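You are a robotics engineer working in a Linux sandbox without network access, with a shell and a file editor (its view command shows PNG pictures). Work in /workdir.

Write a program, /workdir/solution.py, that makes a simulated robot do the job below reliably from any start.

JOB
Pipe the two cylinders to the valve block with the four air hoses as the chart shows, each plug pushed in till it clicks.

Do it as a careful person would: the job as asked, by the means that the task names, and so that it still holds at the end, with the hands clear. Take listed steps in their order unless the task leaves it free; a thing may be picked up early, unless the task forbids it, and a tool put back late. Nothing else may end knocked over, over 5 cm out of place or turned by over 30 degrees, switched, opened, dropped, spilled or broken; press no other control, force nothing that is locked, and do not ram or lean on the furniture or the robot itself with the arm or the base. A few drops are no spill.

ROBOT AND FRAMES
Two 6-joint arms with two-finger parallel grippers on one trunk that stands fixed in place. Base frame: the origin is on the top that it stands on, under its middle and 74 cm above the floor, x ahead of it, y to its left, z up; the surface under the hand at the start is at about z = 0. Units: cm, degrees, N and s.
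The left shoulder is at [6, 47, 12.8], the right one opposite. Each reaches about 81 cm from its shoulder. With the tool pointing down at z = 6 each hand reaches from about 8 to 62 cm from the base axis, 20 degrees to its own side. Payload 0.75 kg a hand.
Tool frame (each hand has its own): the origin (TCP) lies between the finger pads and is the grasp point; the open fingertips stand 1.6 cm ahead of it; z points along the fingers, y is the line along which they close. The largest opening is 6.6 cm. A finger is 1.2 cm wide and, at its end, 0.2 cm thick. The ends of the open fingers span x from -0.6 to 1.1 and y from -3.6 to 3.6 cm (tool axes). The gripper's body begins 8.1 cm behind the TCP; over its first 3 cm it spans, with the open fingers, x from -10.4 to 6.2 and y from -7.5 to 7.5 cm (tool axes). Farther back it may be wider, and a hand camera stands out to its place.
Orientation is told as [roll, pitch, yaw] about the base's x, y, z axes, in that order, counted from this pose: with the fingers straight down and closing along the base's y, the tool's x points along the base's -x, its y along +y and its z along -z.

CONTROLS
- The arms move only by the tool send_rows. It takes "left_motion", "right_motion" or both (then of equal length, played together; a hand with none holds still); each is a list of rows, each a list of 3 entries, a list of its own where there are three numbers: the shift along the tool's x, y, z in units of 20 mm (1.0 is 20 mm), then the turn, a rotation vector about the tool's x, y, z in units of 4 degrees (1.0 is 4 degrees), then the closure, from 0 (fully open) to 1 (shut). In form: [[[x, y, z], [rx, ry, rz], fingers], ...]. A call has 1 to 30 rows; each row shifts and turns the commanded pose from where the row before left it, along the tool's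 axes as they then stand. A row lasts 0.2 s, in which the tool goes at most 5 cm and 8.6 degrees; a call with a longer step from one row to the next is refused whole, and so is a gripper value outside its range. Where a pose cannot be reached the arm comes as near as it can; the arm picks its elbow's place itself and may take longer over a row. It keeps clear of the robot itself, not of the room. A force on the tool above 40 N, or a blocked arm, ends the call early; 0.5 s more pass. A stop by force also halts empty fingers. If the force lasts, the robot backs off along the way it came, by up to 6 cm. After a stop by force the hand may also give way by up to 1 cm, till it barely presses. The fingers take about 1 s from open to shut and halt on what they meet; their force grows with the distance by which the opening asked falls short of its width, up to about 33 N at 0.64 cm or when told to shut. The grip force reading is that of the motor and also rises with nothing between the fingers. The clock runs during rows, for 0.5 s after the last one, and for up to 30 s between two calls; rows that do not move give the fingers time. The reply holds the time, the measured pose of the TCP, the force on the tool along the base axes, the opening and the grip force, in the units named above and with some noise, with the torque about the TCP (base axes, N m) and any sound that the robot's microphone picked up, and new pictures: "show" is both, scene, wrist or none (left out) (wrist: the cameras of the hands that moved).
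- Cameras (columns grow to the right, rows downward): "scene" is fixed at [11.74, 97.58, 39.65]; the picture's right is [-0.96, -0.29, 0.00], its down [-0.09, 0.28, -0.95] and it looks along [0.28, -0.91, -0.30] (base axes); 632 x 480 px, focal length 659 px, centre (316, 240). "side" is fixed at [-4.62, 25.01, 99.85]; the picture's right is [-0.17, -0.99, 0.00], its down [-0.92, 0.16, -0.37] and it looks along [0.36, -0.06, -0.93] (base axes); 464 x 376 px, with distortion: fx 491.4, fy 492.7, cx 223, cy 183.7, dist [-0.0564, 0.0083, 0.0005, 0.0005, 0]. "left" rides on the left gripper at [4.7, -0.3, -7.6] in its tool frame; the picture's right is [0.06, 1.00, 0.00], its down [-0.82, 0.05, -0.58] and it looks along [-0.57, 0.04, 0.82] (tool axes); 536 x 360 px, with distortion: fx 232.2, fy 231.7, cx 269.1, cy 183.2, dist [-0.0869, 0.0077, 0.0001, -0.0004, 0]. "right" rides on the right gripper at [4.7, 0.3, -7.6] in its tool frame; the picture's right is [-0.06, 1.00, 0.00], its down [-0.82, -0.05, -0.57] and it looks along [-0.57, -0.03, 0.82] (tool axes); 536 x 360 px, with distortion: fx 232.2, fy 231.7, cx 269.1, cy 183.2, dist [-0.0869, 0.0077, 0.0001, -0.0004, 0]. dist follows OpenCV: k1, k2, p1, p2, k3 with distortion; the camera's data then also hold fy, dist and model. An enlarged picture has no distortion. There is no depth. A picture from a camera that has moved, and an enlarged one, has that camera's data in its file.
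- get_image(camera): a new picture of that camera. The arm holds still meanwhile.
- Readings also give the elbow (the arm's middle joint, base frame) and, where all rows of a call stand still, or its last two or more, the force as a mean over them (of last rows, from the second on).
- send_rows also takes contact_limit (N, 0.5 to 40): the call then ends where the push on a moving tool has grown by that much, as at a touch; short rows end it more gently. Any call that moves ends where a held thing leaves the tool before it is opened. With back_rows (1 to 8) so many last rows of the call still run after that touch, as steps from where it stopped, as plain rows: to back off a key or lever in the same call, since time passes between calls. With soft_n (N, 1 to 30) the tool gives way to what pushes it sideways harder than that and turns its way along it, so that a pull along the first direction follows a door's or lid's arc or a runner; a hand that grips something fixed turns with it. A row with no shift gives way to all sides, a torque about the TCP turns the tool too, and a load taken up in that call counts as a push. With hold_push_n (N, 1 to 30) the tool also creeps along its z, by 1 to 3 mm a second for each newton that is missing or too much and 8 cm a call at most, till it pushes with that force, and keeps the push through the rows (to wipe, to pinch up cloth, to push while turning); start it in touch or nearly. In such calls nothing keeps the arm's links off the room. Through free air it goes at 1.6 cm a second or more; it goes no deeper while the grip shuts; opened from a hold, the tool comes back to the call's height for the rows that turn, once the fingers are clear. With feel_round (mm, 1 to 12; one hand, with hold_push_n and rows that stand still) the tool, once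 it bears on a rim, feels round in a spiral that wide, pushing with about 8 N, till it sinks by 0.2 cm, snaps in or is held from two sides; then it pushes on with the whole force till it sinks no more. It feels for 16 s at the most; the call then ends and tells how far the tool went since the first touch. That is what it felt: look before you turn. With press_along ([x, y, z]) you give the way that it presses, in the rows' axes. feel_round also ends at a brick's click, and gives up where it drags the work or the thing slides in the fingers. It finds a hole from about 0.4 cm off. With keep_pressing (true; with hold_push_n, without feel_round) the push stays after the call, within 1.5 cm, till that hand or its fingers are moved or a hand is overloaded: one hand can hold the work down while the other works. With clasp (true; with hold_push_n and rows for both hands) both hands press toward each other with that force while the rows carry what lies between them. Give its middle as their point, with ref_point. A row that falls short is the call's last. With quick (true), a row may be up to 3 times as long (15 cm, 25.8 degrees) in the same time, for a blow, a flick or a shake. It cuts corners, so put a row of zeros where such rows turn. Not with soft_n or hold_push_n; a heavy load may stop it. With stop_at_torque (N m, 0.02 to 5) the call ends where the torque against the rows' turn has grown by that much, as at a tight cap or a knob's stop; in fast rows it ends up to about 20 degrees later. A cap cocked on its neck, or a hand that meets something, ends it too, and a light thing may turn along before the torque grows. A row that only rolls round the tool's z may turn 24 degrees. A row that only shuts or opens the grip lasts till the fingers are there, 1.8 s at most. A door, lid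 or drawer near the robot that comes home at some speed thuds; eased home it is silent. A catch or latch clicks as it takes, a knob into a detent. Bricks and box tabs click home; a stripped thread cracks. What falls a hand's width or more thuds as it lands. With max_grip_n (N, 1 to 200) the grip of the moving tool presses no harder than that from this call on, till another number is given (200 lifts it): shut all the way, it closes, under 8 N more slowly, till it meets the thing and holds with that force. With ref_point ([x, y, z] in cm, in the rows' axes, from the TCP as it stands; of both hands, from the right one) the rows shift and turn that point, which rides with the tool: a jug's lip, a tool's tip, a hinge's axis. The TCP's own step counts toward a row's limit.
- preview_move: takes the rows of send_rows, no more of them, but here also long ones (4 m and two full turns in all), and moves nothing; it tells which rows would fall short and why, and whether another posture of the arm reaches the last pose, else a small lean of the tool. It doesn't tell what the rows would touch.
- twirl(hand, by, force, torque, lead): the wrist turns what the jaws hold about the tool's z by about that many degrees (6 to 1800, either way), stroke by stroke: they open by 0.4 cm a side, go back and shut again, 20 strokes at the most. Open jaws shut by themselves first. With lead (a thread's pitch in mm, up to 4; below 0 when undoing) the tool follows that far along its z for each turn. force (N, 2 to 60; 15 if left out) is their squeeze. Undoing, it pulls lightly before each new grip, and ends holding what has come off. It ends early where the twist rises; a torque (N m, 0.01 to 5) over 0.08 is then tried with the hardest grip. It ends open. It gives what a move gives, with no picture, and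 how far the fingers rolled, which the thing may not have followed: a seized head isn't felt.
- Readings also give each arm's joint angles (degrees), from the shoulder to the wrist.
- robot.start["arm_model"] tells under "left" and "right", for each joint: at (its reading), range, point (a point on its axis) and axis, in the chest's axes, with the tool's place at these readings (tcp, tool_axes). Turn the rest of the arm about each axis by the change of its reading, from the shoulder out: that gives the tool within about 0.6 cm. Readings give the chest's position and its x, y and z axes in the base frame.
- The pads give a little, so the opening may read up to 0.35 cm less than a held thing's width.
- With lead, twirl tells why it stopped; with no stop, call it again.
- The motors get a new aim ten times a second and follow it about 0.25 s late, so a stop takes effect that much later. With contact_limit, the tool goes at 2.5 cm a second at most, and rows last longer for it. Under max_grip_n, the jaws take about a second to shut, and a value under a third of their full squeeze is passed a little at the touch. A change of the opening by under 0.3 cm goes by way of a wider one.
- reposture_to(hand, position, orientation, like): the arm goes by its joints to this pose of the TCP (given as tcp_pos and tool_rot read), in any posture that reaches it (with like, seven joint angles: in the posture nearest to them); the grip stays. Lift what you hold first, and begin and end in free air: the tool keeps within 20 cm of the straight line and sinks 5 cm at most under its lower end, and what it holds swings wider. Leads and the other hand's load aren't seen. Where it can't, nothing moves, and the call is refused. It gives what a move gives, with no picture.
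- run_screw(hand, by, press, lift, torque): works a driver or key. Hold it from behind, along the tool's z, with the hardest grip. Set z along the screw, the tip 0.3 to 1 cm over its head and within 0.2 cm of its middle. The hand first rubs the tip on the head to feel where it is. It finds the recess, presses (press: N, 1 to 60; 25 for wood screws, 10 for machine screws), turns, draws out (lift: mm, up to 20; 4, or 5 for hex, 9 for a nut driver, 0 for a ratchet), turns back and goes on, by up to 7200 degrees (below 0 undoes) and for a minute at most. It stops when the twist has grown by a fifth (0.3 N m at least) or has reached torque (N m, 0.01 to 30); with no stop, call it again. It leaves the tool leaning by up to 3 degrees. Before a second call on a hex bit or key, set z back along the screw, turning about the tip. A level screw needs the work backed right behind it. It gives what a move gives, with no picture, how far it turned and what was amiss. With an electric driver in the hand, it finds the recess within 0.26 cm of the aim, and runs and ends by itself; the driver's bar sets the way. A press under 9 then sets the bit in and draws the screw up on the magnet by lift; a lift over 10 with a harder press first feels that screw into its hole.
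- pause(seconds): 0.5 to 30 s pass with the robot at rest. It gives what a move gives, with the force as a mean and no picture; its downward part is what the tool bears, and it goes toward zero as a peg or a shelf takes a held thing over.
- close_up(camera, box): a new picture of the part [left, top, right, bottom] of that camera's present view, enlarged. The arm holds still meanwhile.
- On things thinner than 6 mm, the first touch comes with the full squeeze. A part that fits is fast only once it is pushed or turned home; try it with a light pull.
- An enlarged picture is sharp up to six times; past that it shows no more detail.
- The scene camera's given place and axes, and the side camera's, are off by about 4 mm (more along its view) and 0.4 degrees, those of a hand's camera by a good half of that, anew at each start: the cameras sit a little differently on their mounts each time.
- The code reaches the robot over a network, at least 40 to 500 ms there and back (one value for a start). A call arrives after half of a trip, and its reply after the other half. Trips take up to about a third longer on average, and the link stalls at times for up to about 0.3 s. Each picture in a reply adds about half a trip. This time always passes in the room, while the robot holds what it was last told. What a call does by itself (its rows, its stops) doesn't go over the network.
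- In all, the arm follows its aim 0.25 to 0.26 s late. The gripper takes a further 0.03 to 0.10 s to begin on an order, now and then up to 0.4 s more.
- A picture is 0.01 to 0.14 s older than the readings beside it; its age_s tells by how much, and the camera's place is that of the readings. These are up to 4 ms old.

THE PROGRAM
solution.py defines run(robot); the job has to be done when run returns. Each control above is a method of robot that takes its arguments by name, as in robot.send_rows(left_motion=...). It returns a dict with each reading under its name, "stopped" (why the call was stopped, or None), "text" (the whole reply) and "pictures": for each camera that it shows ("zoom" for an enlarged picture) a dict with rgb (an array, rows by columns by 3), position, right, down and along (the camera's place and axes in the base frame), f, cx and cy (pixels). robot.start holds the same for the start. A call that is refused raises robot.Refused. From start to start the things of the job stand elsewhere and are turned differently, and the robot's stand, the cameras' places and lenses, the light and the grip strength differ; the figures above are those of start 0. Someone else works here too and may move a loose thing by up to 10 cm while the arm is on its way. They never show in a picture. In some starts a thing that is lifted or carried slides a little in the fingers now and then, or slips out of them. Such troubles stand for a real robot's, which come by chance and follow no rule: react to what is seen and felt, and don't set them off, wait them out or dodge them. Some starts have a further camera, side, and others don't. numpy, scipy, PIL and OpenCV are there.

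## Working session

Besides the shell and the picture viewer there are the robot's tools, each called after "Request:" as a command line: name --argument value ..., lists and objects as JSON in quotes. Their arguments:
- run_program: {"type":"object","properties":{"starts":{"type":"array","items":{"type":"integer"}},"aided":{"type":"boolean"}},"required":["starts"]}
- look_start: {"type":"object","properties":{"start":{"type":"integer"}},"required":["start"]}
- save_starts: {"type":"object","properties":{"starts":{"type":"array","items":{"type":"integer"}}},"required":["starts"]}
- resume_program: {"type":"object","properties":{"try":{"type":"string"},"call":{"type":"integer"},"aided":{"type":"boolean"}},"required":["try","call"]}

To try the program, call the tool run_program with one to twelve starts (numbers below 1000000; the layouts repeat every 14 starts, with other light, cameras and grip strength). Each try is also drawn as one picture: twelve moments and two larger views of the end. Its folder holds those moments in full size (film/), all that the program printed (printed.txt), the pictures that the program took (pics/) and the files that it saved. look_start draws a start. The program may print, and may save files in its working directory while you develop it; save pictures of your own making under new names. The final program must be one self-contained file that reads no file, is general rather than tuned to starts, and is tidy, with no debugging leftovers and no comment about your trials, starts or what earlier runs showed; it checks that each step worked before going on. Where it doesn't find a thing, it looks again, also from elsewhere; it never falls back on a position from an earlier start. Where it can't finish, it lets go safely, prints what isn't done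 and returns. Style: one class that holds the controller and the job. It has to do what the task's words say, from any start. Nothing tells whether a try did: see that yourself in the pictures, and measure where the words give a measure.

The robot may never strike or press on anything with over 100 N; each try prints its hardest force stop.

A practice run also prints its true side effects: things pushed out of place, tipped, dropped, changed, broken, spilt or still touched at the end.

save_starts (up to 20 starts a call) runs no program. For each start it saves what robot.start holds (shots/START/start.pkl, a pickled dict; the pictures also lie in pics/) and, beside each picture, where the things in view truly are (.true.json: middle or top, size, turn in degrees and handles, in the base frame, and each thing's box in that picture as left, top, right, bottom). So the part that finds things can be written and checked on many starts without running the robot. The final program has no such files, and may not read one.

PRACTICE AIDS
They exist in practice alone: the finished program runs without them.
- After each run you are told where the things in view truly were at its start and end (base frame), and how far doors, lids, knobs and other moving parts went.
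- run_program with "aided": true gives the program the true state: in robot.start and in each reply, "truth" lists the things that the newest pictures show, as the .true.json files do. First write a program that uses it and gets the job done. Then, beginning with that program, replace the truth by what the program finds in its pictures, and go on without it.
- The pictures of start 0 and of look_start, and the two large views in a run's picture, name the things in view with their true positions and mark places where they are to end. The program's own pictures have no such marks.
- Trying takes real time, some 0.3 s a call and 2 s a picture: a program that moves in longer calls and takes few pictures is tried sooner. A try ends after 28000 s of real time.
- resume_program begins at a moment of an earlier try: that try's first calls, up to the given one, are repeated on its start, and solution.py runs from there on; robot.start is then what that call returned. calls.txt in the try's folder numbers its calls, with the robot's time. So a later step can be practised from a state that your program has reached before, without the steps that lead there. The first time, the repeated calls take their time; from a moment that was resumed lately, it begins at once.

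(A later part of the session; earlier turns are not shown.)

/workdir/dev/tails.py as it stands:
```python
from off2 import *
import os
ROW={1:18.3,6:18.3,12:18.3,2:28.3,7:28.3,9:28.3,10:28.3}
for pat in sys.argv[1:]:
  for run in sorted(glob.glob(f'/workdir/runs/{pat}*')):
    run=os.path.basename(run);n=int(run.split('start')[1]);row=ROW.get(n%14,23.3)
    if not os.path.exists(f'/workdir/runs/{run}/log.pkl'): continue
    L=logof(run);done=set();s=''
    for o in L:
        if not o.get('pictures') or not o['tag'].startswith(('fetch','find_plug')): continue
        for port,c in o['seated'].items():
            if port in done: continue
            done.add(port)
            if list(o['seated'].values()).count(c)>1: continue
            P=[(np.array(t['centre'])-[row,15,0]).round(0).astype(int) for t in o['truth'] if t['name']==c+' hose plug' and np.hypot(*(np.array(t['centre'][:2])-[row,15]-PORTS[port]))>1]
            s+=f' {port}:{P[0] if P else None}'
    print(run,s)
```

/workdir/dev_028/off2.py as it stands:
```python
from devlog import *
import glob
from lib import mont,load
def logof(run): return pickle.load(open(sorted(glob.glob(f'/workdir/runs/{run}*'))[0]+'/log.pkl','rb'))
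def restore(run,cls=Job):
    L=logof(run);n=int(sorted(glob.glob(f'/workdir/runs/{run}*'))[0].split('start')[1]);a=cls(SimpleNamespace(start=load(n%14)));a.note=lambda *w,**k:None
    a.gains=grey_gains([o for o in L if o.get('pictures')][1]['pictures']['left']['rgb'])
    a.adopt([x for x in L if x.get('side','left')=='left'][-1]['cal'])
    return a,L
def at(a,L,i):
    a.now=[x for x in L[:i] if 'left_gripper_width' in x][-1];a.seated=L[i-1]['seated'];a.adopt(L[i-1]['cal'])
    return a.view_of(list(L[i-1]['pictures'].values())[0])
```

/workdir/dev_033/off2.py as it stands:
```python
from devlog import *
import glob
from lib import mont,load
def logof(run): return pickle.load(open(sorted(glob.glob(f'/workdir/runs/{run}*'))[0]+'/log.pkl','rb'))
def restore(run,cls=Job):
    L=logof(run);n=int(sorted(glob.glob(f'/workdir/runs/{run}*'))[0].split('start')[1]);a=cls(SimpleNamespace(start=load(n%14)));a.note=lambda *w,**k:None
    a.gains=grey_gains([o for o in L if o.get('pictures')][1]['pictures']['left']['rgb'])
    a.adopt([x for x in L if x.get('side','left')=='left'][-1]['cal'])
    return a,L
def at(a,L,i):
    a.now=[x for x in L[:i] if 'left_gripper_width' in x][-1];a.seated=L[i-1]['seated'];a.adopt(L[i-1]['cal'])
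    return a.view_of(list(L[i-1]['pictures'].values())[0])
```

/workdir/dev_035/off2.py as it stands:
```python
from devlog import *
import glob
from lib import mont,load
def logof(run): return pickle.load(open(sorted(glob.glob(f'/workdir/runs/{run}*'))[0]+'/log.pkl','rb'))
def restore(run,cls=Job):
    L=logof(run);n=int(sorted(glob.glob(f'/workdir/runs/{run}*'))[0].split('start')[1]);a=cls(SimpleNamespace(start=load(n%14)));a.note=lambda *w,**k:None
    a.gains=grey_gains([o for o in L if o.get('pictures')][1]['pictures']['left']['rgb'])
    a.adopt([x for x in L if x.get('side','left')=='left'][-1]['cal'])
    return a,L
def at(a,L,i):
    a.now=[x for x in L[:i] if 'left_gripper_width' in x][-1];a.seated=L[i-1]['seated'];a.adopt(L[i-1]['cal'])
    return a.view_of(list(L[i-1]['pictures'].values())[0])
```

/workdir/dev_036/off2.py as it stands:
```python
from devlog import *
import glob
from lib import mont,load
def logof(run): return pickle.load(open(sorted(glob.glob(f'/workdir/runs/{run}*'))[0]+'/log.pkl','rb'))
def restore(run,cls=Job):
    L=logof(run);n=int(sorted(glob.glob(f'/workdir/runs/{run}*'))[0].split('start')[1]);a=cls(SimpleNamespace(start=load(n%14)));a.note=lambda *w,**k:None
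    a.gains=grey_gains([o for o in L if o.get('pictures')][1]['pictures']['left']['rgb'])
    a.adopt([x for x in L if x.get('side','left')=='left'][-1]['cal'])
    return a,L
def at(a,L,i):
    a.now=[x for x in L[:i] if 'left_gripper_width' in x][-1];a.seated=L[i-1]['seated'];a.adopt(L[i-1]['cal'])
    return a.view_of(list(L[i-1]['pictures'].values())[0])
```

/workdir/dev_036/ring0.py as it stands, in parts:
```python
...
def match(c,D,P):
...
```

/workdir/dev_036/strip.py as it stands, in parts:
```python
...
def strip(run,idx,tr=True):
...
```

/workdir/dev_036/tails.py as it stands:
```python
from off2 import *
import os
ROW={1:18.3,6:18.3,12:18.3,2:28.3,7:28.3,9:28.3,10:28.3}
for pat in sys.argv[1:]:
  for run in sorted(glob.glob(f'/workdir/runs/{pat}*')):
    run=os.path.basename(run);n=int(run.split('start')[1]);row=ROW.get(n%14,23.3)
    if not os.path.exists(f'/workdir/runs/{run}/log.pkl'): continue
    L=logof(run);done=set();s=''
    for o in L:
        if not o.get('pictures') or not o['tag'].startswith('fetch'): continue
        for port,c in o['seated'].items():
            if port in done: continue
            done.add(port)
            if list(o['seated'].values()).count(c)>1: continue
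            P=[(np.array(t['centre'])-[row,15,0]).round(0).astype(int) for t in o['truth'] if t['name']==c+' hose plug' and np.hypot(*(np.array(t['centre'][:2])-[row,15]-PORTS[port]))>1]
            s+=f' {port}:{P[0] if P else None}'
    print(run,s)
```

Request:
run_program --starts '[15,18,20,21,22,23,26]' --aided true

```text
start 15: the program ran to its end; ended at 638 s after 439 calls; force stops 0; side effects: none; picture: runs/037_start15/film.png
truly, at the start (base frame, cm): blue air hose middle [36.3, 7.5, 0.4]; blue hose plug middle [35.4, 28.4, 0.6], turned 0.0 degrees; blue hose plug middle [36.6, -13.5, 0.6], turned 180.0 degrees; yellow air hose middle [32.0, 5.7, 0.3]; yellow hose plug middle [31.3, 26.7, 0.6], turned 2.0 degrees; yellow hose plug middle [32.4, -15.3, 0.6], turned -179.0 degrees; red air hose middle [41.6, 14.4, 0.3]; red hose plug middle [41.7, 35.4, 0.6], turned 0.0 degrees; red hose plug middle [41.4, -6.5, 0.6], turned 180.0 degrees; black air hose middle [37.3, 21.3, 0.3]; black hose plug middle [40.5, 41.7, 0.7], turned 179.0 degrees; black hose plug middle [33.6, 0.9, 0.7], turned 178.0 degrees; leaflet middle [52.2, -63.0, 13.3], turned -90.0 degrees; plug-in relay middle [26.8, -37.2, 2.0], turned -90.0 degrees; main board middle [38.8, -30.0, 2.5], turned -90.0 degrees; relay unit chassis middle [25.3, -56.0, 4.1], turned -90.0 degrees
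truly, at the end (base frame, cm): blue air hose middle [25.8, 21.6, 7.5]; blue hose plug middle [18.3, 20.3, 5.9], turned -22.0 degrees; blue hose plug middle [24.0, 31.5, 5.9], turned -23.0 degrees; yellow air hose middle [14.9, 3.6, 9.8]; yellow hose plug middle [18.3, 16.7, 5.9], turned -17.0 degrees; yellow hose plug middle [17.5, -1.6, 5.9], turned 9.0 degrees; red air hose middle [22.8, 19.5, 9.4]; red hose plug middle [17.5, 31.4, 5.9], turned 24.0 degrees; red hose plug middle [18.3, 13.1, 5.9], turned -165.0 degrees; black air hose middle [26.8, 3.1, 5.9]; black hose plug middle [23.9, -1.5, 5.8], turned -41.0 degrees; black hose plug middle [18.3, 9.6, 5.8], turned 128.0 degrees; plug-in relay middle [26.8, -37.2, 2.0], turned -90.0 degrees; power converter middle [20.8, -37.2, 1.8], turned -90.0 degrees; plug-in relay middle [26.8, -32.4, 2.0], turned -90.0 degrees; logic card middle [20.8, -32.4, 2.3], turned -90.0 degrees
DONE {'LIFT DOWN': 'black', 'LIFT UP': 'yellow', '4': 'black', '3': 'red', '2': 'yellow', '1': 'blue', 'LID DOWN': 'blue', 'LID UP': 'red'} 2

start 18: the program ran to its end; ended at 598 s after 414 calls; force stops 0; side effects: none; picture: runs/037_start18/film.png
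truly, at the start (base frame, cm): blue air hose middle [41.7, 24.6, 0.5]; blue hose plug middle [38.7, 45.0, 0.7], turned 14.0 degrees; blue hose plug middle [38.8, 4.2, 0.7], turned 168.0 degrees; yellow air hose middle [39.7, 7.8, 0.4]; yellow hose plug middle [34.8, 27.7, 0.6], turned 25.0 degrees; yellow hose plug middle [40.5, -13.1, 0.6], turned -179.0 degrees; red air hose middle [47.7, 21.3, 0.4]; red hose plug middle [50.6, 42.0, 0.7], turned 176.0 degrees; red hose plug middle [45.5, 0.6, 0.6], turned -5.0 degrees; black air hose middle [38.0, 13.6, 0.4]; black hose plug middle [46.9, 32.2, 0.7], turned 147.0 degrees; black hose plug middle [36.0, -6.7, 0.6], turned 7.0 degrees; plug-in relay middle [31.8, -22.8, 2.0], turned -90.0 degrees; red fuse middle [25.8, -22.8, 1.9], turned -90.0 degrees; plug-in relay middle [31.8, -27.6, 2.0], turned -90.0 degrees; yellow fuse middle [25.8, -27.6, 1.9], turned -90.0 degrees
truly, at the end (base frame, cm): blue air hose middle [31.1, 21.6, 11.5]; blue hose plug middle [23.3, 20.3, 5.9], turned 145.0 degrees; blue hose plug middle [29.0, 31.5, 5.9], turned 176.0 degrees; yellow air hose middle [20.2, 3.6, 8.6]; yellow hose plug middle [23.3, 16.7, 5.9], turned -21.0 degrees; yellow hose plug middle [22.4, -1.5, 5.8], turned 93.0 degrees; red air hose middle [21.0, 18.7, 9.1]; red hose plug middle [22.5, 31.5, 5.9], turned -136.0 degrees; red hose plug middle [23.3, 13.1, 5.9], turned 110.0 degrees; black air hose middle [32.5, 3.1, 10.2]; black hose plug middle [28.9, -1.6, 5.8], turned -97.0 degrees; black hose plug middle [23.3, 9.5, 5.9], turned 146.0 degrees; power converter middle [25.8, -37.2, 1.8], turned -90.0 degrees; logic card middle [25.8, -32.4, 2.3], turned -90.0 degrees; plug-in relay middle [31.8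, -37.2, 2.0], turned -90.0 degrees; terminal plug middle [19.8, -34.0, 1.7], turned -90.0 degrees
    > TROUBLE the plug has slipped in the fingers
DONE {'LIFT DOWN': 'black', 'LIFT UP': 'yellow', '4': 'black', '3': 'red', '2': 'yellow', '1': 'blue', 'LID DOWN': 'blue', 'LID UP': 'red'} 0

start 20: the program ran to its end; ended at 721 s after 445 calls; force stops 0; side effects: none; picture: runs/037_start20/film.png
truly, at the start (base frame, cm): blue air hose middle [34.4, 24.4, 0.4]; blue hose plug middle [30.4, 45.0, 0.6], turned -168.0 degrees; blue hose plug middle [38.2, 3.8, 0.6], turned 6.0 degrees; yellow air hose middle [31.4, 15.0, 0.3]; yellow hose plug middle [29.4, 35.8, 0.6], turned 12.0 degrees; yellow hose plug middle [31.5, -6.0, 0.6], turned -180.0 degrees; red air hose middle [39.9, 14.1, 0.3]; red hose plug middle [40.0, 35.1, 0.6], turned 0.0 degrees; red hose plug middle [39.7, -6.9, 0.6], turned 180.0 degrees; black air hose middle [35.4, 15.2, 0.3]; black hose plug middle [36.7, 36.1, 0.6], turned 178.0 degrees; black hose plug middle [34.7, -5.7, 0.6], turned -1.0 degrees; plug-in relay middle [26.8, -22.8, 2.0], turned -90.0 degrees; air line chart middle [53.2, 15.0, 13.3], turned -90.0 degrees; red fuse middle [20.8, -22.8, 1.9], turned -90.0 degrees; plug-in relay middle [26.8, -27.6, 2.0], turned -90.0 degrees
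truly, at the end (base frame, cm): blue air hose middle [24.1, 19.9, 10.5]; blue hose plug middle [18.3, 20.3, 5.9], turned -164.0 degrees; blue hose plug middle [24.0, 31.5, 5.9], turned 146.0 degrees; yellow air hose middle [14.8, 4.7, 11.6]; yellow hose plug middle [18.3, 16.7, 5.9], turned -16.0 degrees; yellow hose plug middle [17.6, -1.5, 5.9], turned 24.0 degrees; red air hose middle [23.8, 20.9, 10.8]; red hose plug middle [17.5, 31.4, 5.9], turned 26.0 degrees; red hose plug middle [18.2, 13.2, 5.8], turned 179.0 degrees; black air hose middle [26.8, 3.1, 5.9]; black hose plug middle [23.9, -1.5, 5.8], turned -42.0 degrees; black hose plug middle [18.4, 9.7, 5.9], turned 115.0 degrees; plug-in relay middle [26.8, -37.2, 2.0], turned -90.0 degrees; power converter middle [20.8, -37.2, 1.8], turned -90.0 degrees; plug-in relay middle [26.8, -32.4, 2.0], turned -90.0 degrees; logic card middle [20.8, -32.4, 2.3], turned -90.0 degrees
DONE {'LIFT DOWN': 'black', 'LIFT UP': 'yellow', '4': 'black', '3': 'red', '2': 'yellow', '1': 'blue', 'LID DOWN': 'blue', 'LID UP': 'red'} 2

start 21: the program ran to its end; ended at 760 s after 493 calls; force stops 7, the hardest at 52 N; side effects: none; picture: runs/037_start21/film.png
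truly, at the start (base frame, cm): blue air hose middle [48.4, 15.0, 0.3]; blue hose plug middle [48.5, 36.0, 0.6], turned 180.0 degrees; blue hose plug middle [48.5, -6.0, 0.6], turned 0.0 degrees; yellow air hose middle [41.0, 15.4, 0.3]; yellow hose plug middle [41.0, 36.4, 0.6], turned 0.0 degrees; yellow hose plug middle [40.8, -5.6, 0.6], turned 180.0 degrees; red air hose middle [51.8, 15.0, 0.3]; red hose plug middle [51.7, 36.0, 0.6], turned 0.0 degrees; red hose plug middle [51.7, -6.0, 0.6], turned 180.0 degrees; black air hose middle [45.0, 19.3, 0.3]; black hose plug middle [44.8, 40.3, 0.7], turned -180.0 degrees; black hose plug middle [45.1, -1.7, 0.7], turned 0.0 degrees; red fuse middle [30.8, -22.8, 1.9], turned -90.0 degrees; plug-in relay middle [36.8, -22.8, 2.0], turned -90.0 degrees; terminal plug middle [24.8, -26.0, 1.7], turned -90.0 degrees; yellow fuse middle [30.8, -27.6, 1.9], turned -90.0 degrees
truly, at the end (base frame, cm): blue air hose middle [37.4, 18.7, 4.7]; blue hose plug middle [28.3, 20.3, 5.8], turned -32.0 degrees; blue hose plug middle [39.1, 32.7, 0.7], turned 10.0 degrees; yellow air hose middle [25.9, 3.9, 9.2]; yellow hose plug middle [28.3, 16.7, 5.9], turned -17.0 degrees; yellow hose plug middle [27.4, -1.5, 5.9], turned 122.0 degrees; red air hose middle [25.7, 18.6, 6.9]; red hose plug middle [27.6, 31.5, 5.9], turned -91.0 degrees; red hose plug middle [28.3, 13.1, 5.9], turned 148.0 degrees; black air hose middle [37.8, 3.6, 8.8]; black hose plug middle [33.9, -1.5, 5.8], turned -34.0 degrees; black hose plug middle [28.3, 9.5, 5.8], turned 96.0 degrees; power converter middle [30.8, -37.2, 1.8], turned -90.0 degrees; terminal plug middle [24.8, -34.0, 1.7], turned -90.0 degrees; logic card middle [30.8, -32.4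, 2.3], turned -90.0 degrees; plug-in relay middle [36.8, -37.2, 2.0], turned -90.0 degrees
    > TROUBLE stopped in row 1 (left hand): the force on the tool passed its limit at 48 N (the readings are from after the stop); the commanded pose     > TROUBLE stopped in row 1 (left hand): the force on the tool passed its limit at 52 N (the readings are from after the stop); the commanded pose     > TROUBLE stopped in row 1 (left hand): the force on the tool passed its limit at 51 N (the readings are from after the stop); the commanded pose     > TROUBLE stopped in row 1 (left hand): the force on the tool passed its limit at 52 N (the readings are from after the stop); the commanded pose     > TROUBLE the plug is not between the fingers
ABORT

start 22: the program ran to its end; ended at 680 s after 449 calls; force stops 0; side effects: none; picture: runs/037_start22/film.png
truly, at the start (base frame, cm): blue air hose middle [41.9, 23.6, 0.3]; blue hose plug middle [42.3, 44.6, 0.6], turned 179.0 degrees; blue hose plug middle [41.7, 2.6, 0.6], turned -1.0 degrees; yellow air hose middle [35.5, 15.7, 0.3]; yellow hose plug middle [35.1, 36.7, 0.6], turned 1.0 degrees; yellow hose plug middle [35.7, -5.3, 0.6], turned -179.0 degrees; red air hose middle [46.6, 8.8, 0.3]; red hose plug middle [45.2, 29.7, 0.6], turned 4.0 degrees; red hose plug middle [47.8, -12.1, 0.6], turned -177.0 degrees; black air hose middle [40.4, 10.0, 0.3]; black hose plug middle [40.0, 31.0, 0.7], turned -179.0 degrees; black hose plug middle [40.7, -10.9, 0.7], turned 1.0 degrees; plug-in relay middle [31.8, -37.2, 2.0], turned -90.0 degrees; relay unit chassis middle [30.3, -56.0, 4.1], turned -90.0 degrees; plug-in relay middle [31.8, -32.4, 2.0], turned -90.0 degrees; power converter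 middle [25.8, -37.2, 1.8], turned -90.0 degrees
truly, at the end (base frame, cm): blue air hose middle [30.3, 29.8, 7.3]; blue hose plug middle [23.3, 20.4, 5.9], turned -32.0 degrees; blue hose plug middle [29.0, 31.5, 5.9], turned -156.0 degrees; yellow air hose middle [20.0, 3.8, 8.4]; yellow hose plug middle [23.3, 16.7, 5.9], turned -16.0 degrees; yellow hose plug middle [22.4, -1.5, 5.9], turned 78.0 degrees; red air hose middle [26.8, 20.4, 6.8]; red hose plug middle [22.6, 31.5, 5.9], turned -118.0 degrees; red hose plug middle [23.2, 13.2, 5.9], turned 97.0 degrees; black air hose middle [32.8, 4.0, 10.7]; black hose plug middle [28.9, -1.6, 5.9], turned -22.0 degrees; black hose plug middle [23.3, 9.5, 5.9], turned 108.0 degrees; power converter middle [25.8, -37.2, 1.8], turned -90.0 degrees; logic card middle [25.8, -32.4, 2.3], turned -90.0 degrees; plug-in relay middle [31.8, -37.2, 2.0], turned -90.0 degrees; terminal plug middle [19.8, -34.0, 1.7], turned -90.0 degrees
DONE {'LIFT DOWN': 'black', 'LIFT UP': 'yellow', '4': 'black', '3': 'red', '2': 'yellow', '1': 'blue', 'LID DOWN': 'blue', 'LID UP': 'red'} 2

start 23: the program ran to its end; ended at 526 s after 323 calls; force stops 1, the hardest at 76 N; side effects: none; picture: runs/037_start23/film.png
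truly, at the start (base frame, cm): blue air hose middle [51.1, 8.7, 0.3]; blue hose plug middle [48.7, 29.5, 0.6], turned -173.0 degrees; blue hose plug middle [53.6, -12.1, 0.6], turned 6.0 degrees; yellow air hose middle [39.6, 23.5, 0.3]; yellow hose plug middle [37.3, 44.3, 0.6], turned 6.0 degrees; yellow hose plug middle [41.6, 2.6, 0.6], turned -174.0 degrees; red air hose middle [47.7, 21.9, 0.3]; red hose plug middle [44.8, 42.7, 0.6], turned -171.0 degrees; red hose plug middle [49.1, 1.0, 0.6], turned -1.0 degrees; black air hose middle [47.2, 11.2, 0.3]; black hose plug middle [44.4, 32.0, 0.7], turned -173.0 degrees; black hose plug middle [49.9, -9.6, 0.7], turned 8.0 degrees; red fuse middle [30.8, -22.8, 1.9], turned -90.0 degrees; plug-in relay middle [36.8, -22.8, 2.0], turned -90.0 degrees; terminal plug middle [24.8, -26.0, 1.7], turned -90.0 degrees; yellow fuse middle [30.8, -27.6, 1.9], turned -90.0 degrees
truly, at the end (base frame, cm): blue air hose middle [36.8, 26.9, 7.2]; blue hose plug middle [28.4, 20.4, 5.9], turned -31.0 degrees; blue hose plug middle [33.9, 31.6, 5.9], turned 23.0 degrees; yellow air hose middle [38.5, 28.5, 2.0]; yellow hose plug middle [30.3, 20.6, 4.5], turned -27.0 degrees; yellow hose plug middle [36.2, 22.0, 2.1], turned 158.0 degrees; red air hose middle [39.8, 31.1, 4.6]; red hose plug middle [27.6, 31.6, 5.9], turned -94.0 degrees; red hose plug middle [40.0, 28.3, 0.7], turned -105.0 degrees; black air hose middle [37.6, 6.2, 8.2]; black hose plug middle [33.9, -1.4, 5.9], turned -36.0 degrees; black hose plug middle [28.3, 9.7, 5.9], turned 126.0 degrees; power converter middle [30.8, -37.2, 1.8], turned -90.0 degrees; terminal plug middle [24.8, -34.0, 1.7], turned -90.0 degrees; logic card middle [30.8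, -32.4, 2.3], turned -90.0 degrees; plug-in relay middle [36.8, -37.2, 2.0], turned -90.0 degrees
    > TROUBLE the plug is not held well
DONE {'LIFT DOWN': 'black', '4': 'black', '2': 'yellow', 'LIFT UP': 'yellow', '1': 'blue', 'LID DOWN': 'blue', 'LID UP': 'red'} 1
Not done: the plugs for 1, 2, 3, 4, LID DOWN, LID UP, LIFT DOWN, LIFT UP

start 26: the program ran to its end; ended at 323 s after 261 calls; force stops 3, the hardest at 46 N; side effects: none; picture: runs/037_start26/film.png
truly, at the start (base frame, cm): blue air hose middle [38.4, 15.0, 0.3]; blue hose plug middle [38.5, 36.0, 0.6], turned 180.0 degrees; blue hose plug middle [38.5, -6.0, 0.6], turned 0.0 degrees; yellow air hose middle [29.7, 7.4, 0.3]; yellow hose plug middle [30.9, 28.3, 0.6], turned -4.0 degrees; yellow hose plug middle [28.3, -13.6, 0.6], turned 176.0 degrees; red air hose middle [41.8, 15.0, 0.3]; red hose plug middle [41.7, 36.0, 0.6], turned 0.0 degrees; red hose plug middle [41.7, -6.0, 0.6], turned 180.0 degrees; black air hose middle [34.4, 21.0, 0.3]; black hose plug middle [32.5, 41.9, 0.7], turned -175.0 degrees; black hose plug middle [36.4, 0.1, 0.7], turned 5.0 degrees; leaflet middle [52.2, -63.0, 13.3], turned -90.0 degrees; plug-in relay middle [26.8, -37.2, 2.0], turned -90.0 degrees; main board middle [38.8, -30.0, 2.5], turned -90.0 degrees; relay unit chassis middle [25.3, -56.0, 4.1], turned -90.0 degrees
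truly, at the end (base frame, cm): blue air hose middle [38.7, 15.3, 0.3]; blue hose plug middle [38.5, 36.3, 0.7], turned -179.0 degrees; blue hose plug middle [38.5, -5.7, 0.7], turned -1.0 degrees; yellow air hose middle [28.8, 6.5, 0.4]; yellow hose plug middle [31.1, 27.3, 0.7], turned 171.0 degrees; yellow hose plug middle [28.5, -14.5, 0.7], turned 0.0 degrees; red air hose middle [42.0, 14.9, 0.3]; red hose plug middle [42.2, 35.8, 0.7], turned 3.0 degrees; red hose plug middle [41.7, -6.1, 0.7], turned 177.0 degrees; black air hose middle [32.7, 0.5, 4.2]; black hose plug middle [37.9, 17.2, 0.7], turned -179.0 degrees; black hose plug middle [23.9, -1.6, 5.9], turned 100.0 degrees; air line chart middle [55.4, 14.6, 13.3], turned -90.0 degrees; plug-in relay middle [26.8, -37.2, 2.0], turned -90.0 degrees; power converter middle [20.8, -37.2, 1.8], turned -90.0 degrees; plug-in relay middle [26.8, -32.4, 2.0], turned -90.0 degrees
/workdir/dev/p4_job.py:383: RuntimeWarning: Mean of empty slice.
  fit.crossed = max((tint(view.rgb, other)[1][barrel] > 0.5).mean() for other in COLOURS[1:] if other != colour)
  ret = ret.dtype.type(ret / rcount)
    > TROUBLE the plug is not seen between the fingers
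    > TROUBLE stopped in row 1 (left hand): the force on the tool passed its limit at 46 N (the readings are from after the stop); the commanded pose     > TROUBLE the plug is not between the fingers
    > TROUBLE stopped in row 1 (left hand): the force on the tool passed its limit at 40 N (the readings are from after the stop); the commanded pose     > TROUBLE no yellow plug was found within reach
ABORT
```

```bash
cd /workdir; cat > dev/ev.py <<'E'
import sys,re,glob
for pat in sys.argv[1:]:
  for run in sorted(glob.glob(f'/workdir/runs/{pat}*')):
    print('==',run[14:]);n=''
    for l in open(run+'/trace.txt'):
        l=l.rstrip()
        m=re.match(r'(\d+) ',l)
        if m:n=m.group(1)
        if re.search(r'TROUBLE|pop|thud|stopped in|Stopped|FELT|> leg',l): print('  ',n if not m else '',l.strip()[:170])
        elif 'RESULT' in l: print('  ',n,l.strip()[:l.strip().index(']')+1])
        elif '> check' in l and not '[1. 1. 1. 1. 1. 1. 1.]' in l: print('  ',n,l.strip())
E
python3 dev/ev.py 037_start15 037_start21 037_start23 037_start26; python3 dev/tails.py 037
```

```text
== 037_start15
    47 enter<insert 77.6 [  4.74 -16.04   6.79] F [-0.6, -0.3, 0.9] w 1.17  stopped in row 5 (left hand): it sank and bears again, or is held from two sides; the comm ['the l
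   47 > FELT [ 0.04 -0.04 -0.81]
   48 > RESULT LIFT DOWN True [ 0.06 -0.01 -0.94]
    78 enter<insert 126.3 [-0.88 -5.01  6.8 ] F [1.0, -0.7, -0.2] w 1.19  stopped in row 5 (left hand): it sank and bears again, or is held from two sides; the comm ['the lef
   78 > FELT [ 0.05  0.01 -0.79]
   79 > RESULT 4 True [ 0.05  0.04 -0.94]
   113 > RESULT 2 True [ 0.06  0.03 -0.92]
   147 > RESULT LIFT UP True [-0.01  0.01 -0.98]
    177 enter<insert 261.0 [-0.92  5.7   6.78] F [0.5, 1.2, 0.9] w 1.16  stopped in row 5 (left hand): it sank and bears again, or is held from two sides; the comm ['the left
   177 > FELT [ 0.03  0.03 -0.93]
   178 > RESULT 1 True [ 0.03  0.02 -0.94]
   215 > RESULT LID DOWN True [-0.12 -0.1  -0.94]
   244 > FELT [ 0.07  0.05 -0.51]
   248 > RESULT LID UP True [ 0.15  0.27 -1.03]
   270 > check 3 [0. 0. 0. 0. 0. 0. 0.] 44
   272 > check 3 [0. 0. 0. 0. 0. 0. 0.] 44
   274 > check 3 [0. 0. 0. 0. 0. 0. 0.] 44
   276 > check 3 [0. 0. 0. 0. 0. 0. 0.] 44
   278 > check 3 [0. 0. 0. 0. 0. 0. 0.] 44
    287 pull_up<replug 425.2 [-1.55 16.18  7.78] F [-0.2, -2.7, -2.7] w 1.19   ['heard: pop']
   308 > FELT [ 0.07  0.08 -0.57]
   312 > RESULT LID UP True [ 0.08  0.16 -0.9 ]
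   334 > check 3 [0. 0. 0. 0. 0. 0. 0.] 44
   336 > check 3 [0. 0. 0. 0. 0. 0. 0.] 44
   338 > check 3 [0. 0. 0. 0. 0. 0. 0.] 44
   340 > check 3 [0. 0. 0. 0. 0. 0. 0.] 44
   342 > check 3 [0. 0. 0. 0. 0. 0. 0.] 44
    351 pull_up<replug 531.9 [-1.54 16.32  8.06] F [-0.5, -2.3, -2.0] w 1.2   ['heard: pop']
   378 > RESULT LID UP True [ 0.09  0.11 -0.87]
   417 > RESULT 3 True [ 0.08  0.02 -0.89]
   433 > leg -0.8 [  -7.  -20.  114.    4.   88. -117.]
   437 > leg -0.7 [106. -24. 116. -30.  86.  88.]
== 037_start21
    53 enter<insert 89.7 [  4.75 -16.14   6.79] F [1.1, -0.3, 1.1] w 1.17  stopped in row 5 (left hand): it sank and bears again, or is held from two sides; the comm ['the le
   53 > FELT [ 0.04  0.01 -0.8 ]
   56 > RESULT LIFT DOWN True [ 0.    0.01 -0.89]
    90 enter<insert 143.4 [-0.88 -5.16  6.75] F [-2.0, 1.8, 1.9] w 1.18  stopped in row 5 (left hand): it sank and bears again, or is held from two sides; the comm ['the left
   90 > FELT [ 0.01 -0.   -0.79]
   93 > RESULT 4 True [ 0.    0.02 -0.89]
   126 > RESULT 2 True [-0.03  0.04 -0.87]
    153 enter<insert 238.8 [ -2.   -15.99   6.88] F [-0.3, 1.3, 1.2] w 1.15  stopped in row 5 (left hand): it sank and bears again, or is held from two sides; the comm ['the 
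   153 > FELT [-0.18  0.14 -0.74]
   155 > RESULT LIFT UP True [-0.19  0.14 -0.99]
    184 enter<insert 291.9 [-0.97  5.71  6.7 ] F [2.5, -1.9, -0.2] w 1.17  stopped in row 5 (left hand): it sank and bears again, or is held from two sides; the comm ['the le
   184 > FELT [-0.08  0.11 -0.8 ]
   187 > RESULT 1 True [-0.09  0.05 -0.93]
    201 set_down<take 313.1 [11.22 16.9   3.74] F [2.4, -3.2, 0.5] w 2.3  stopped in row 1 (left hand): the force on the tool passed its limit at 49 N (the readings
   201 > TROUBLE stopped in row 1 (left hand): the force on the tool passed its limit at 49 N (the readings are from after the stop); the commanded pose is now the measured one
    215 set_down<take 331.8 [11.39 16.94  3.42] F [-3.0, -1.7, 8.4] w 2.53  stopped in row 1 (left hand): the force on the tool passed its limit at 46 N (the readings
   215 > TROUBLE stopped in row 1 (left hand): the force on the tool passed its limit at 46 N (the readings are from after the stop); the commanded pose is now the measured one
    228 set_down<take 350.1 [11.04 16.82  3.74] F [1.9, -2.4, 5.7] w 2.31  stopped in row 1 (left hand): the force on the tool passed its limit at 48 N (the readings
   228 > TROUBLE stopped in row 1 (left hand): the force on the tool passed its limit at 48 N (the readings are from after the stop); the commanded pose is now the measured one
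    241 set_down<take 368.9 [11.2  16.88  3.79] F [1.7, -1.4, -0.8] w 2.31  stopped in row 1 (left hand): the force on the tool passed its limit at 48 N (the readings
   241 > TROUBLE stopped in row 1 (left hand): the force on the tool passed its limit at 48 N (the readings are from after the stop); the commanded pose is now the measured one
    255 set_down<take 387.4 [11.43 16.85  3.45] F [4.8, -2.0, 4.3] w 2.57  stopped in row 1 (left hand): the force on the tool passed its limit at 52 N (the readings
   255 > TROUBLE stopped in row 1 (left hand): the force on the tool passed its limit at 52 N (the readings are from after the stop); the commanded pose is now the measured one
    268 set_down<take 406.5 [11.09 16.89  3.8 ] F [2.8, -2.6, 5.2] w 2.33  stopped in row 1 (left hand): the force on the tool passed its limit at 51 N (the readings
   268 > TROUBLE stopped in row 1 (left hand): the force on the tool passed its limit at 51 N (the readings are from after the stop); the commanded pose is now the measured one
    282 set_down<take 425.8 [11.25 16.84  3.47] F [0.5, -2.1, 6.1] w 2.3  stopped in row 1 (left hand): the force on the tool passed its limit at 52 N (the readings
   282 > TROUBLE stopped in row 1 (left hand): the force on the tool passed its limit at 52 N (the readings are from after the stop); the commanded pose is now the measured one
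   314 > RESULT LID UP True [-0.11 -0.06 -0.95]
   334 > check 3 [0. 0. 0. 0. 0. 0. 0.] 44
   336 > check 3 [0. 0. 0. 0. 0. 0. 0.] 44
   338 > check 3 [0. 0. 0. 0. 0. 0. 0.] 44
   340 > check 3 [0. 0. 0. 0. 0. 0. 0.] 44
   342 > check 3 [0. 0. 0. 0. 0. 0. 0.] 44
    349 pull_up<replug 528.8 [-0.8  17.34  7.72] F [2.8, 0.4, -1.7] w 1.2   ['heard: pop']
   366 > FELT [-0.03 -0.03 -0.76]
   368 > RESULT LID UP True [-0.07 -0.06 -0.96]
   388 > check 3 [0. 0. 0. 0. 0. 0. 0.] 44
   390 > check 3 [0. 0. 0. 0. 0. 0. 0.] 44
   392 > check 3 [0. 0. 0. 0. 0. 0. 0.] 44
   394 > check 3 [0. 0. 0. 0. 0. 0. 0.] 44
   396 > check 3 [0. 0. 0. 0. 0. 0. 0.] 44
    403 pull_up<replug 625.5 [-0.82 17.52  7.88] F [3.4, 0.2, -2.0] w 1.18   ['heard: pop']
   427 > RESULT LID UP True [-0.09 -0.03 -0.94]
    459 enter<insert 712.8 [-1.06 -1.89  6.57] F [0.1, -0.3, 1.4] w 1.19  stopped in row 5 (left hand): it sank and bears again, or is held from two sides; the comm ['the lef
   459 > FELT [ 0.02  0.03 -0.83]
   462 > RESULT 3 True [ 0.02  0.04 -0.92]
   468 > check LIFT DOWN [1.   1.   0.99 0.99 1.   0.99 0.99] 44
   478 > leg 0.9 [  7. -42. 129.   3.  90. -37.]
   480 > check LID DOWN [0. 0. 0. 0. 0. 0. 0.] 44
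   482 > check LID DOWN [0. 0. 0. 0. 0. 0. 0.] 44
   484 > check LID DOWN [0. 0. 0. 0. 0. 0. 0.] 44
   486 > check LID DOWN [0.01 0.   0.   0.   0.   0.9  1.  ] 44
   488 > check LID DOWN [0. 0. 0. 0. 0. 0. 0.] 44
   493 > TROUBLE the plug is not between the fingers
== 037_start23
    73 enter<insert 129.3 [  4.36 -15.77   6.55] F [-0.9, 1.2, 0.8] w 1.18  stopped in row 5 (left hand): it sank and bears again, or is held from two sides; the comm ['the l
   73 > FELT [-0.1   0.11 -0.85]
   74 > RESULT LIFT DOWN True [-0.09  0.11 -0.96]
    122 enter<insert 203.0 [-0.94 -4.94  6.83] F [0.2, -0.6, -0.1] w 1.17  stopped in row 5 (left hand): it sank and bears again, or is held from two sides; the comm ['the le
   122 > FELT [ 0.09  0.01 -0.66]
   124 > RESULT 4 True [ 0.07  0.01 -0.96]
   159 > RESULT 2 True [ 0.03  0.02 -0.95]
    190 enter<insert 308.8 [ -1.67 -16.11   6.62] F [-0.7, 2.1, 2.2] w 1.16  stopped in row 5 (left hand): it sank and bears again, or is held from two sides; the comm ['the 
   190 > FELT [ 0.05  0.01 -0.96]
   190 > RESULT LIFT UP True [ 0.05  0.01 -0.96]
   236 > RESULT 1 True [-0.05  0.03 -0.94]
   267 > RESULT LID DOWN True [-0.06 -0.04 -0.94]
   297 > FELT [-0.07 -0.03 -0.76]
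   300 > RESULT LID UP True [-0.08 -0.01 -0.94]
   318 > TROUBLE the plug is not held well
    320 let_go<connect_all 520.2 [12.56 20.06  7.48] F [1.8, -0.2, -0.1] w 0.18  stopped in row 25 (left hand): the force on the tool passed its limit at 76 N (the reading ['
   320 Stopped: stopped in row 25 (left hand): the force on the tool passed its limit at 76 N (the readings are from after the stop); the commanded pose is now the measured one
== 037_start26
    49 enter<insert 96.4 [  5.36 -15.69   6.45] F [-2.3, 4.6, 4.2] w 1.17  stopped in row 5 (left hand): it sank and bears again, or is held from two sides; the comm ['the le
   49 > FELT [-0.05 -0.11 -0.94]
   49 > RESULT LIFT DOWN True [-0.05 -0.11 -0.94]
    76 set_down<take 130.9 [14.39  0.9   2.78] F [3.0, -5.3, 5.3] w 2.05  stopped in row 1 (left hand): the force on the tool passed its limit at 44 N (the readings
   76 > TROUBLE stopped in row 1 (left hand): the force on the tool passed its limit at 44 N (the readings are from after the stop); the commanded pose is now the measured one
   94 > TROUBLE the plug has slipped in the fingers
   117 > TROUBLE the plug is not seen between the fingers
   151 > TROUBLE the plug is not seen between the fingers
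    180 set_down<take 241.5 [15.98  0.8   3.24] F [3.1, -3.9, 5.6] w 1.94  stopped in row 1 (left hand): the force on the tool passed its limit at 46 N (the readings
   180 > TROUBLE stopped in row 1 (left hand): the force on the tool passed its limit at 46 N (the readings are from after the stop); the commanded pose is now the measured one
   203 > check 4 [0.   0.   0.   0.   0.36 0.48 0.22] 61
   205 > check 4 [0. 0. 0. 0. 0. 0. 0.] 60
   207 > check 4 [0.   0.   0.   0.   0.   0.01 0.06] 60
   209 > check 4 [0. 0. 0. 0. 0. 0. 0.] 59
   211 > check 4 [0. 0. 0. 0. 0. 0. 0.] 58
   220 > TROUBLE the plug is not between the fingers
    234 set_down<take 298.8 [19.27  3.15  2.72] F [2.5, -2.6, 3.8] w 1.93  stopped in row 1 (left hand): the force on the tool passed its limit at 40 N (the readings
   234 > TROUBLE stopped in row 1 (left hand): the force on the tool passed its limit at 40 N (the readings are from after the stop); the commanded pose is now the measured one
   255 > check 2 [0. 0. 0. 0. 0. 0. 0.] 53
   257 > check 2 [0. 0. 0. 0. 0. 0. 0.] 52
   259 > check 2 [0. 0. 0. 0. 0. 0. 0.] 52
   261 > check 2 [0. 0. 0. 0. 0. 0. 0.] 51
   261 > TROUBLE no yellow plug was found within reach
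037_start15  LIFT DOWN:[21 12  1] 2:[20 22  1] 1:[11 10  1] LID UP:[  6  44 -10]
037_start18  LIFT DOWN:[21  8  1] 2:[18 25  1] 1:[19 24  1] LID UP:[16 27  1]
037_start20  LIFT DOWN:[20  9  1] 2:[18 29  1] 1:[17 26  1] LID UP:[ 8 44 -9]
037_start21  LIFT DOWN:[16  7  1] 2:[ 8 34  1] 1:[11 18  1] LID UP:[13 44 -2]
037_start22  LIFT DOWN:[20 10  1] 2:[12 27  1] 1:[13 -4  1] LID UP:[12 44 -3]
037_start23  LIFT DOWN:[22  8  1] 2:[12 26  1] 1:[20 24  1] LID UP:[ 12 -12   1]
037_start26  LIFT DOWN:[16  1  1]
```

```bash
cd /workdir; sed -n '/^8 /,/^100 /p' runs/037_start26/trace.txt | cut -c1-150 | grep -v "creep<" | head -130
```

```text
8 find_plate<prepare 11.9 [ 3.12  1.15 19.88] F [2.1, -2.9, 1.5] w 6.6   
9 PIC find_plate<prepare ('yellow', array([12.6, 13.3,  0.6]), 90)  
    > ports 5 0.12 [ 0.26 -0.23 -1.4   1.85  2.07 -0.02  0.19  0.28 -0.23  0.07 -0.03 17.91 15.09  0.39]
10 find_plate<prepare 15.2 [ 5.06  3.93 21.76] F [-2.9, 2.7, -0.8] w 6.6   
11 PIC find_plate<prepare ('yellow', array([12.6, 13.3,  0.6]), 90)  
    > ports 7 0.16 [ 0.3  -0.23 -1.34  1.94  2.08 -0.1   0.18  0.27 -0.14 -0.05 -0.03 17.99 15.09  0.36]
12 find_plate<prepare 19.2 [-4.91  9.3  23.26] F [-0.2, -4.1, 1.8] w 6.6   
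13 PIC find_plate<prepare ('yellow', array([12.6, 13.3,  0.6]), 90)  
    > ports 6 0.18 [ 0.19 -0.08 -1.27  1.89  2.11 -0.06  0.17  0.28 -0.17 -0.07 -0.03 17.9  15.12  0.4 ]
14 find_plate<prepare 21.3 [-12.22  10.09  28.67] F [0.8, 3.1, -3.0] w 6.6   
15 PIC find_plate<prepare ('yellow', array([12.6, 13.3,  0.6]), 90)  
    > ports 6 0.18 [ 0.18 -0.09 -1.25  1.89  2.13 -0.06  0.16  0.28 -0.2  -0.05 -0.03 17.88 15.1   0.41]
    > calibrated 7 0.22 [ 0.23 -0.15 -1.26  1.93  2.13 -0.02  0.22  0.3  -0.09 -0.09 -0.   17.87 15.11  0.39]
16 read_chart<prepare 24.6 [ 1.98  3.01 25.04] F [-0.9, -1.3, 2.0] w 6.6   
17 PIC read_chart<prepare ('yellow', array([12.6, 13.3,  0.6]), 90)  
    > chart [25.2  0.2 -1.6] 0.71
18 caught_hoses<prepare 28.8 [10.07 -5.09 24.02] F [-1.7, 4.7, -2.0] w 6.6   
19 PIC caught_hoses<prepare ('black', array([ 18.1, -14.9,   0.7]), 90)  
20 caught_hoses<prepare 31.9 [15.15 23.86 26.73] F [0.5, -0.6, -1.1] w 6.6   
21 PIC caught_hoses<prepare ('black', array([14.2, 26.9,  0.7]), 90)  
    > traced [25.   -0.05  0.  ] 32.3
22 find_plug<connect 37.6 [12.83 18.94 28.79] F [-3.3, 1.0, -4.6] w 6.6   
23 PIC find_plug<connect ('yellow', array([12.6, 13.3,  0.6]), 90)  
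    > plug 0.98 [ 18.2  -15.27   0.65] -88 0.0
    > plug 0.85 [14.48 26.84  0.65] 96 0.0
    > plug 0.69 [ 9.96 21.43  0.65] 88 4.1
    > plug 0.64 [ 5.44 -8.78  0.65] -96 None
24 close_in<find_plug 43.0 [ 18.48 -13.99   8.42] F [-3.1, 3.9, -0.3] w 6.6   
25 PIC close_in<find_plug ('black', array([ 18.1, -14.9,   0.7]), 90)  
    > near 1.16 [36.25  0.42  0.65] [ 0.03 -1.    0.  ]
26 PIC measure_lying<close_in ('black', array([ 18.1, -14.9,   0.7]), 90)  
    > lying [36.02  0.38  0.57] [ 0.1 -1.  -0. ] 0.58 clutter [0. 0. 0.]
    > grasp 0.0 0 60
27 take<connect 46.1 [ 18.13 -14.32   3.99] F [0.3, -1.1, 1.7] w 1.96   
28 PIC measure_lying<take ('black', array([ 18.1, -14.9,   0.7]), 90)  
    > lying [36.03  0.37  0.57] [ 0.1 -1.  -0. ] 0.58 clutter [0. 0. 0.]
30 set_down<take 48.5 [ 17.89 -14.11   2.13] F [-2.3, 2.9, 1.5] w 1.96   
31 set_down<take 49.4 [ 18.06 -14.05   1.53] F [-4.1, 3.0, 1.0] w 1.99   
32 set_down<take 50.4 [ 18.07 -14.18   1.55] F [-4.5, 4.9, -0.5] w 1.98   
    > down [ 0.05 -0.04 -0.07]
33 take<connect 51.5 [ 18.05 -14.23   1.56] F [-2.4, 4.3, 1.5] w 1.19   
34 take<connect 52.8 [ 18.   -14.28   7.69] F [0.0, 0.1, -4.0] w 1.19   
35 PIC check_hold<take ('black', array([ 18. , -14.9,   6.8]), 90)  
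    > held [-0.05  0.   -0.11] 60.5 -0.1 0.53 sh [-0.07  0.  ]
    > entry LIFT DOWN (2.5593421300167645, -35)
36 insert<connect 61.1 [17.75 39.74  4.19] F [-3.7, 0.8, -0.2] w 1.17   
37 insert<connect 67.8 [15.15 26.53 37.47] F [-2.9, 1.6, -3.2] w 1.17   
38 insert<connect 73.9 [  3.31 -14.57  16.87] F [0.5, -6.0, -1.8] w 1.17   
39 PIC check_hold<insert ('black', array([  4.1, -15.1,  16.3]), 1)  
    > held [-0.07 -0.01 -0.11] 61.0 -0.0 0.46 sh [-0.06  0.  ]
    > entry LIFT DOWN (2.681911453317766, -115)
40 insert<connect 76.8 [  4.76 -15.    13.96] F [-11.9, -4.2, 3.7] w 1.17   
41 PIC sight_port<insert ('black', array([  5. , -16. ,  13.4]), 0)  
    > held [-0.11 -0.01 -0.02] 62.3 -0.1 0.18 sh [0.04 0.  ]
    > port [0. 0. 0.] 0.0 tip [-0.47  0.51  6.55] tilt [ -0.01   1.03 -56.99]
45 PIC sight_port<insert ('black', array([  5.3, -16.6,   8.5]), 5)  
    > held [-0.12 -0.   -0.06] 59.9 0.1 0.4 sh [0.01 0.02]
    > port [ 0.17  0.15 -0.1 ] 0.97 tip [-0.32 -0.11  1.73] tilt [ -0.77   3.64 -56.88]
    > aim [-0.   -0.06  0.33]
47 enter<insert 82.8 [  5.47 -15.8    7.25] F [-8.8, -1.4, 5.3] w 1.17   
    > sunk [-0.   -0.16 -0.16]
48 enter<insert 83.7 [  5.5  -15.8    7.12] F [-12.6, 0.3, 6.9] w 1.17   
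    > sunk [ 0.02 -0.14 -0.29]
49 enter<insert 96.4 [  5.36 -15.69   6.45] F [-2.3, 4.6, 4.2] w 1.17  stopped in row 5 (left hand): it sank and bears again, or is held from two side
    > FELT [-0.05 -0.11 -0.94]
    > RESULT LIFT DOWN True [-0.05 -0.11 -0.94] [0. 0. 0. 0. 0. 0.]
50 lead<relax 97.3 [  5.36 -15.7    6.45] F [-1.7, 2.2, 1.8] w 1.17   
51 release<insert 98.5 [  5.36 -15.7    6.45] F [-0.7, 0.9, 0.2] w 2.39   
52 release<insert 99.8 [  4.38 -12.79   8.56] F [2.4, -4.4, -2.7] w 2.39   
53 release<insert 101.2 [  3.84 -12.51  17.45] F [-0.1, -1.5, -3.7] w 2.39   
54 find_plug<connect 102.6 [ 5.11 -9.71 18.84] F [1.3, -4.1, -0.8] w 6.59   
55 PIC find_plug<connect ('black', array([  5.6, -16.6,   5.9]), 4)  
    > plug 0.81 [  6.78 -30.73   0.65] 168 7.3
    > plug 0.74 [ 19.87 -34.18   0.65] 144 None
    > plug 0.72 [ -5.38 -30.65   0.65] 88 None
    > plug 0.71 [  1.33 -31.02   0.65] -144 0.8
56 close_in<find_plug 104.9 [  4.63 -10.29  18.58] F [-1.9, 2.7, -1.4] w 6.59   
57 PIC close_in<find_plug ('black', array([  5.6, -16.6,   5.9]), 4)  
    > near 0.71 [ 19.16 -16.3    0.65] [-1.   -0.07  0.  ]
58 close_in<find_plug 106.9 [  4.59 -10.74  19.32] F [-2.2, 3.1, -1.8] w 6.59   
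59 PIC close_in<find_plug ('black', array([  5.6, -16.6,   5.9]), 4)  
    > near 0.7 [ 24.51 -16.35   0.65] [-1.   -0.07  0.  ]
60 close_in<find_plug 109.0 [  4.82 -11.14  19.9 ] F [-1.5, 3.3, -1.1] w 6.59   
61 PIC close_in<find_plug ('black', array([  5.6, -16.6,   5.9]), 4)  
    > near 0.71 [ 24.49 -16.48   0.65] [ 0.91 -0.41  0.  ]
62 close_in<find_plug 112.5 [  5.21 -16.81  17.45] F [-1.5, 5.2, -1.6] w 6.59   
63 PIC close_in<find_plug ('black', array([  5.6, -16.6,   5.9]), 4)  
    > near 0.56 [ 26.3  -16.57   0.65] [-0.37  0.93  0.  ]
64 find_plug<connect 118.2 [13.61 28.72 26.37] F [-3.0, -0.3, -3.4] w 6.59   
65 PIC find_plug<connect ('blue', array([20.1, 21.3,  0.7]), 90)  
    > plug 1.02 [13.27  1.19  0.65] 80 0.0
    > plug 0.67 [40.11 18.45  0.65] -32 None
    > plug 0.58 [23.46 16.64  0.65] -64 0.4
66 close_in<find_plug 120.7 [13.61 25.66 24.4 ] F [-0.8, 1.1, 0.3] w 6.59   
67 PIC close_in<find_plug ('blue', array([20.1, 21.3,  0.7]), 90)  
    > near 1.08 [31.32 16.74  0.65] [0.17 0.98 0.  ]
68 PIC measure_lying<close_in ('blue', array([20.1, 21.3,  0.7]), 90)  
    > lying [31.58 16.79  0.58] [0.42 0.91 0.  ] 0.37 clutter [0. 0. 0.]
    > grasp 0.0 0 60
69 take<connect 123.3 [13.28 24.27 23.04] F [-0.4, 0.1, 2.5] w 1.97   
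70 take<connect 124.7 [14.73 23.68 22.08] F [-3.5, 0.2, -1.4] w 1.97   
71 PIC measure_lying<take ('blue', array([20.1, 21.3,  0.7]), 90)  
    > lying [31.57 16.7   0.33] [0.1 1.  0. ] 0.52 clutter [0. 0. 0.]
74 set_down<take 129.0 [14.26  1.27  2.7 ] F [-6.6, 9.3, 12.4] w 1.93   
75 set_down<take 129.9 [14.45  1.14  2.71] F [-11.2, 14.7, 27.6] w 1.86   
76 set_down<take 130.9 [14.39  0.9   2.78] F [3.0, -5.3, 5.3] w 2.05  stopped in row 1 (left hand): the force on the tool passed its limit at 44 N (th
    > TROUBLE stopped in row 1 (left hand): the force on the tool passed its limit at 44 N (the readings are from after the stop); the commanded pose 
77 lead<relax 132.4 [14.41  0.92  2.79] F [0.2, 0.3, -0.2] w 2.02   
78 let_go<connect_all 133.8 [14.38  0.92  2.75] F [3.0, -5.0, 4.1] w 2.41   
79 let_go<connect_all 134.9 [14.46  0.95  8.22] F [0.4, -0.1, -2.0] w 2.42   
80 find_plug<connect 136.6 [14.42  1.02  9.63] F [-0.9, -0.2, -3.6] w 6.57   
81 PIC find_plug<connect ('black', array([17.1, -0.1,  0.6]), 90)  
    > plug 1.04 [16.25  1.21  0.65] 80 0.0
    > plug 0.69 [  9.84 -24.51   0.65] -96 2.8
    > plug 0.63 [23.99 10.28  0.65] -96 None
    > plug 0.61 [11.85 13.4   0.65] 80 1.5
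82 close_in<find_plug 138.9 [14.44  1.01  9.7 ] F [0.9, -0.6, -2.4] w 6.57   
83 PIC close_in<find_plug ('black', array([17.1, -0.1,  0.6]), 90)  
    > near 1.05 [34.12 16.41  0.65] [0.17 0.98 0.  ]
84 PIC measure_lying<close_in ('black', array([17.1, -0.1,  0.6]), 90)  
    > lying [33.88 16.46  1.1 ] [0.11 0.99 0.  ] 0.57 clutter [0. 0. 0.]
    > grasp 0.0 0 60
85 take<connect 141.1 [14.46  0.96  9.75] F [1.2, -1.0, -0.5] w 2.02   
86 PIC measure_lying<take ('black', array([17.1, -0.1,  0.6]), 90)  
    > lying None
89 set_down<take 144.3 [16.87  0.71  3.45] F [-0.4, 2.4, 9.9] w 1.98   
90 set_down<take 145.3 [17.12  0.64  2.4 ] F [1.1, 3.0, 14.7] w 2.07   
91 set_down<take 146.2 [17.12  0.63  2.39] F [9.3, -5.4, 17.5] w 2.07   
    > down [0.58 0.01 0.32]
92 take<connect 147.3 [16.85  0.6   2.35] F [7.4, -4.5, 18.8] w 1.19   
```

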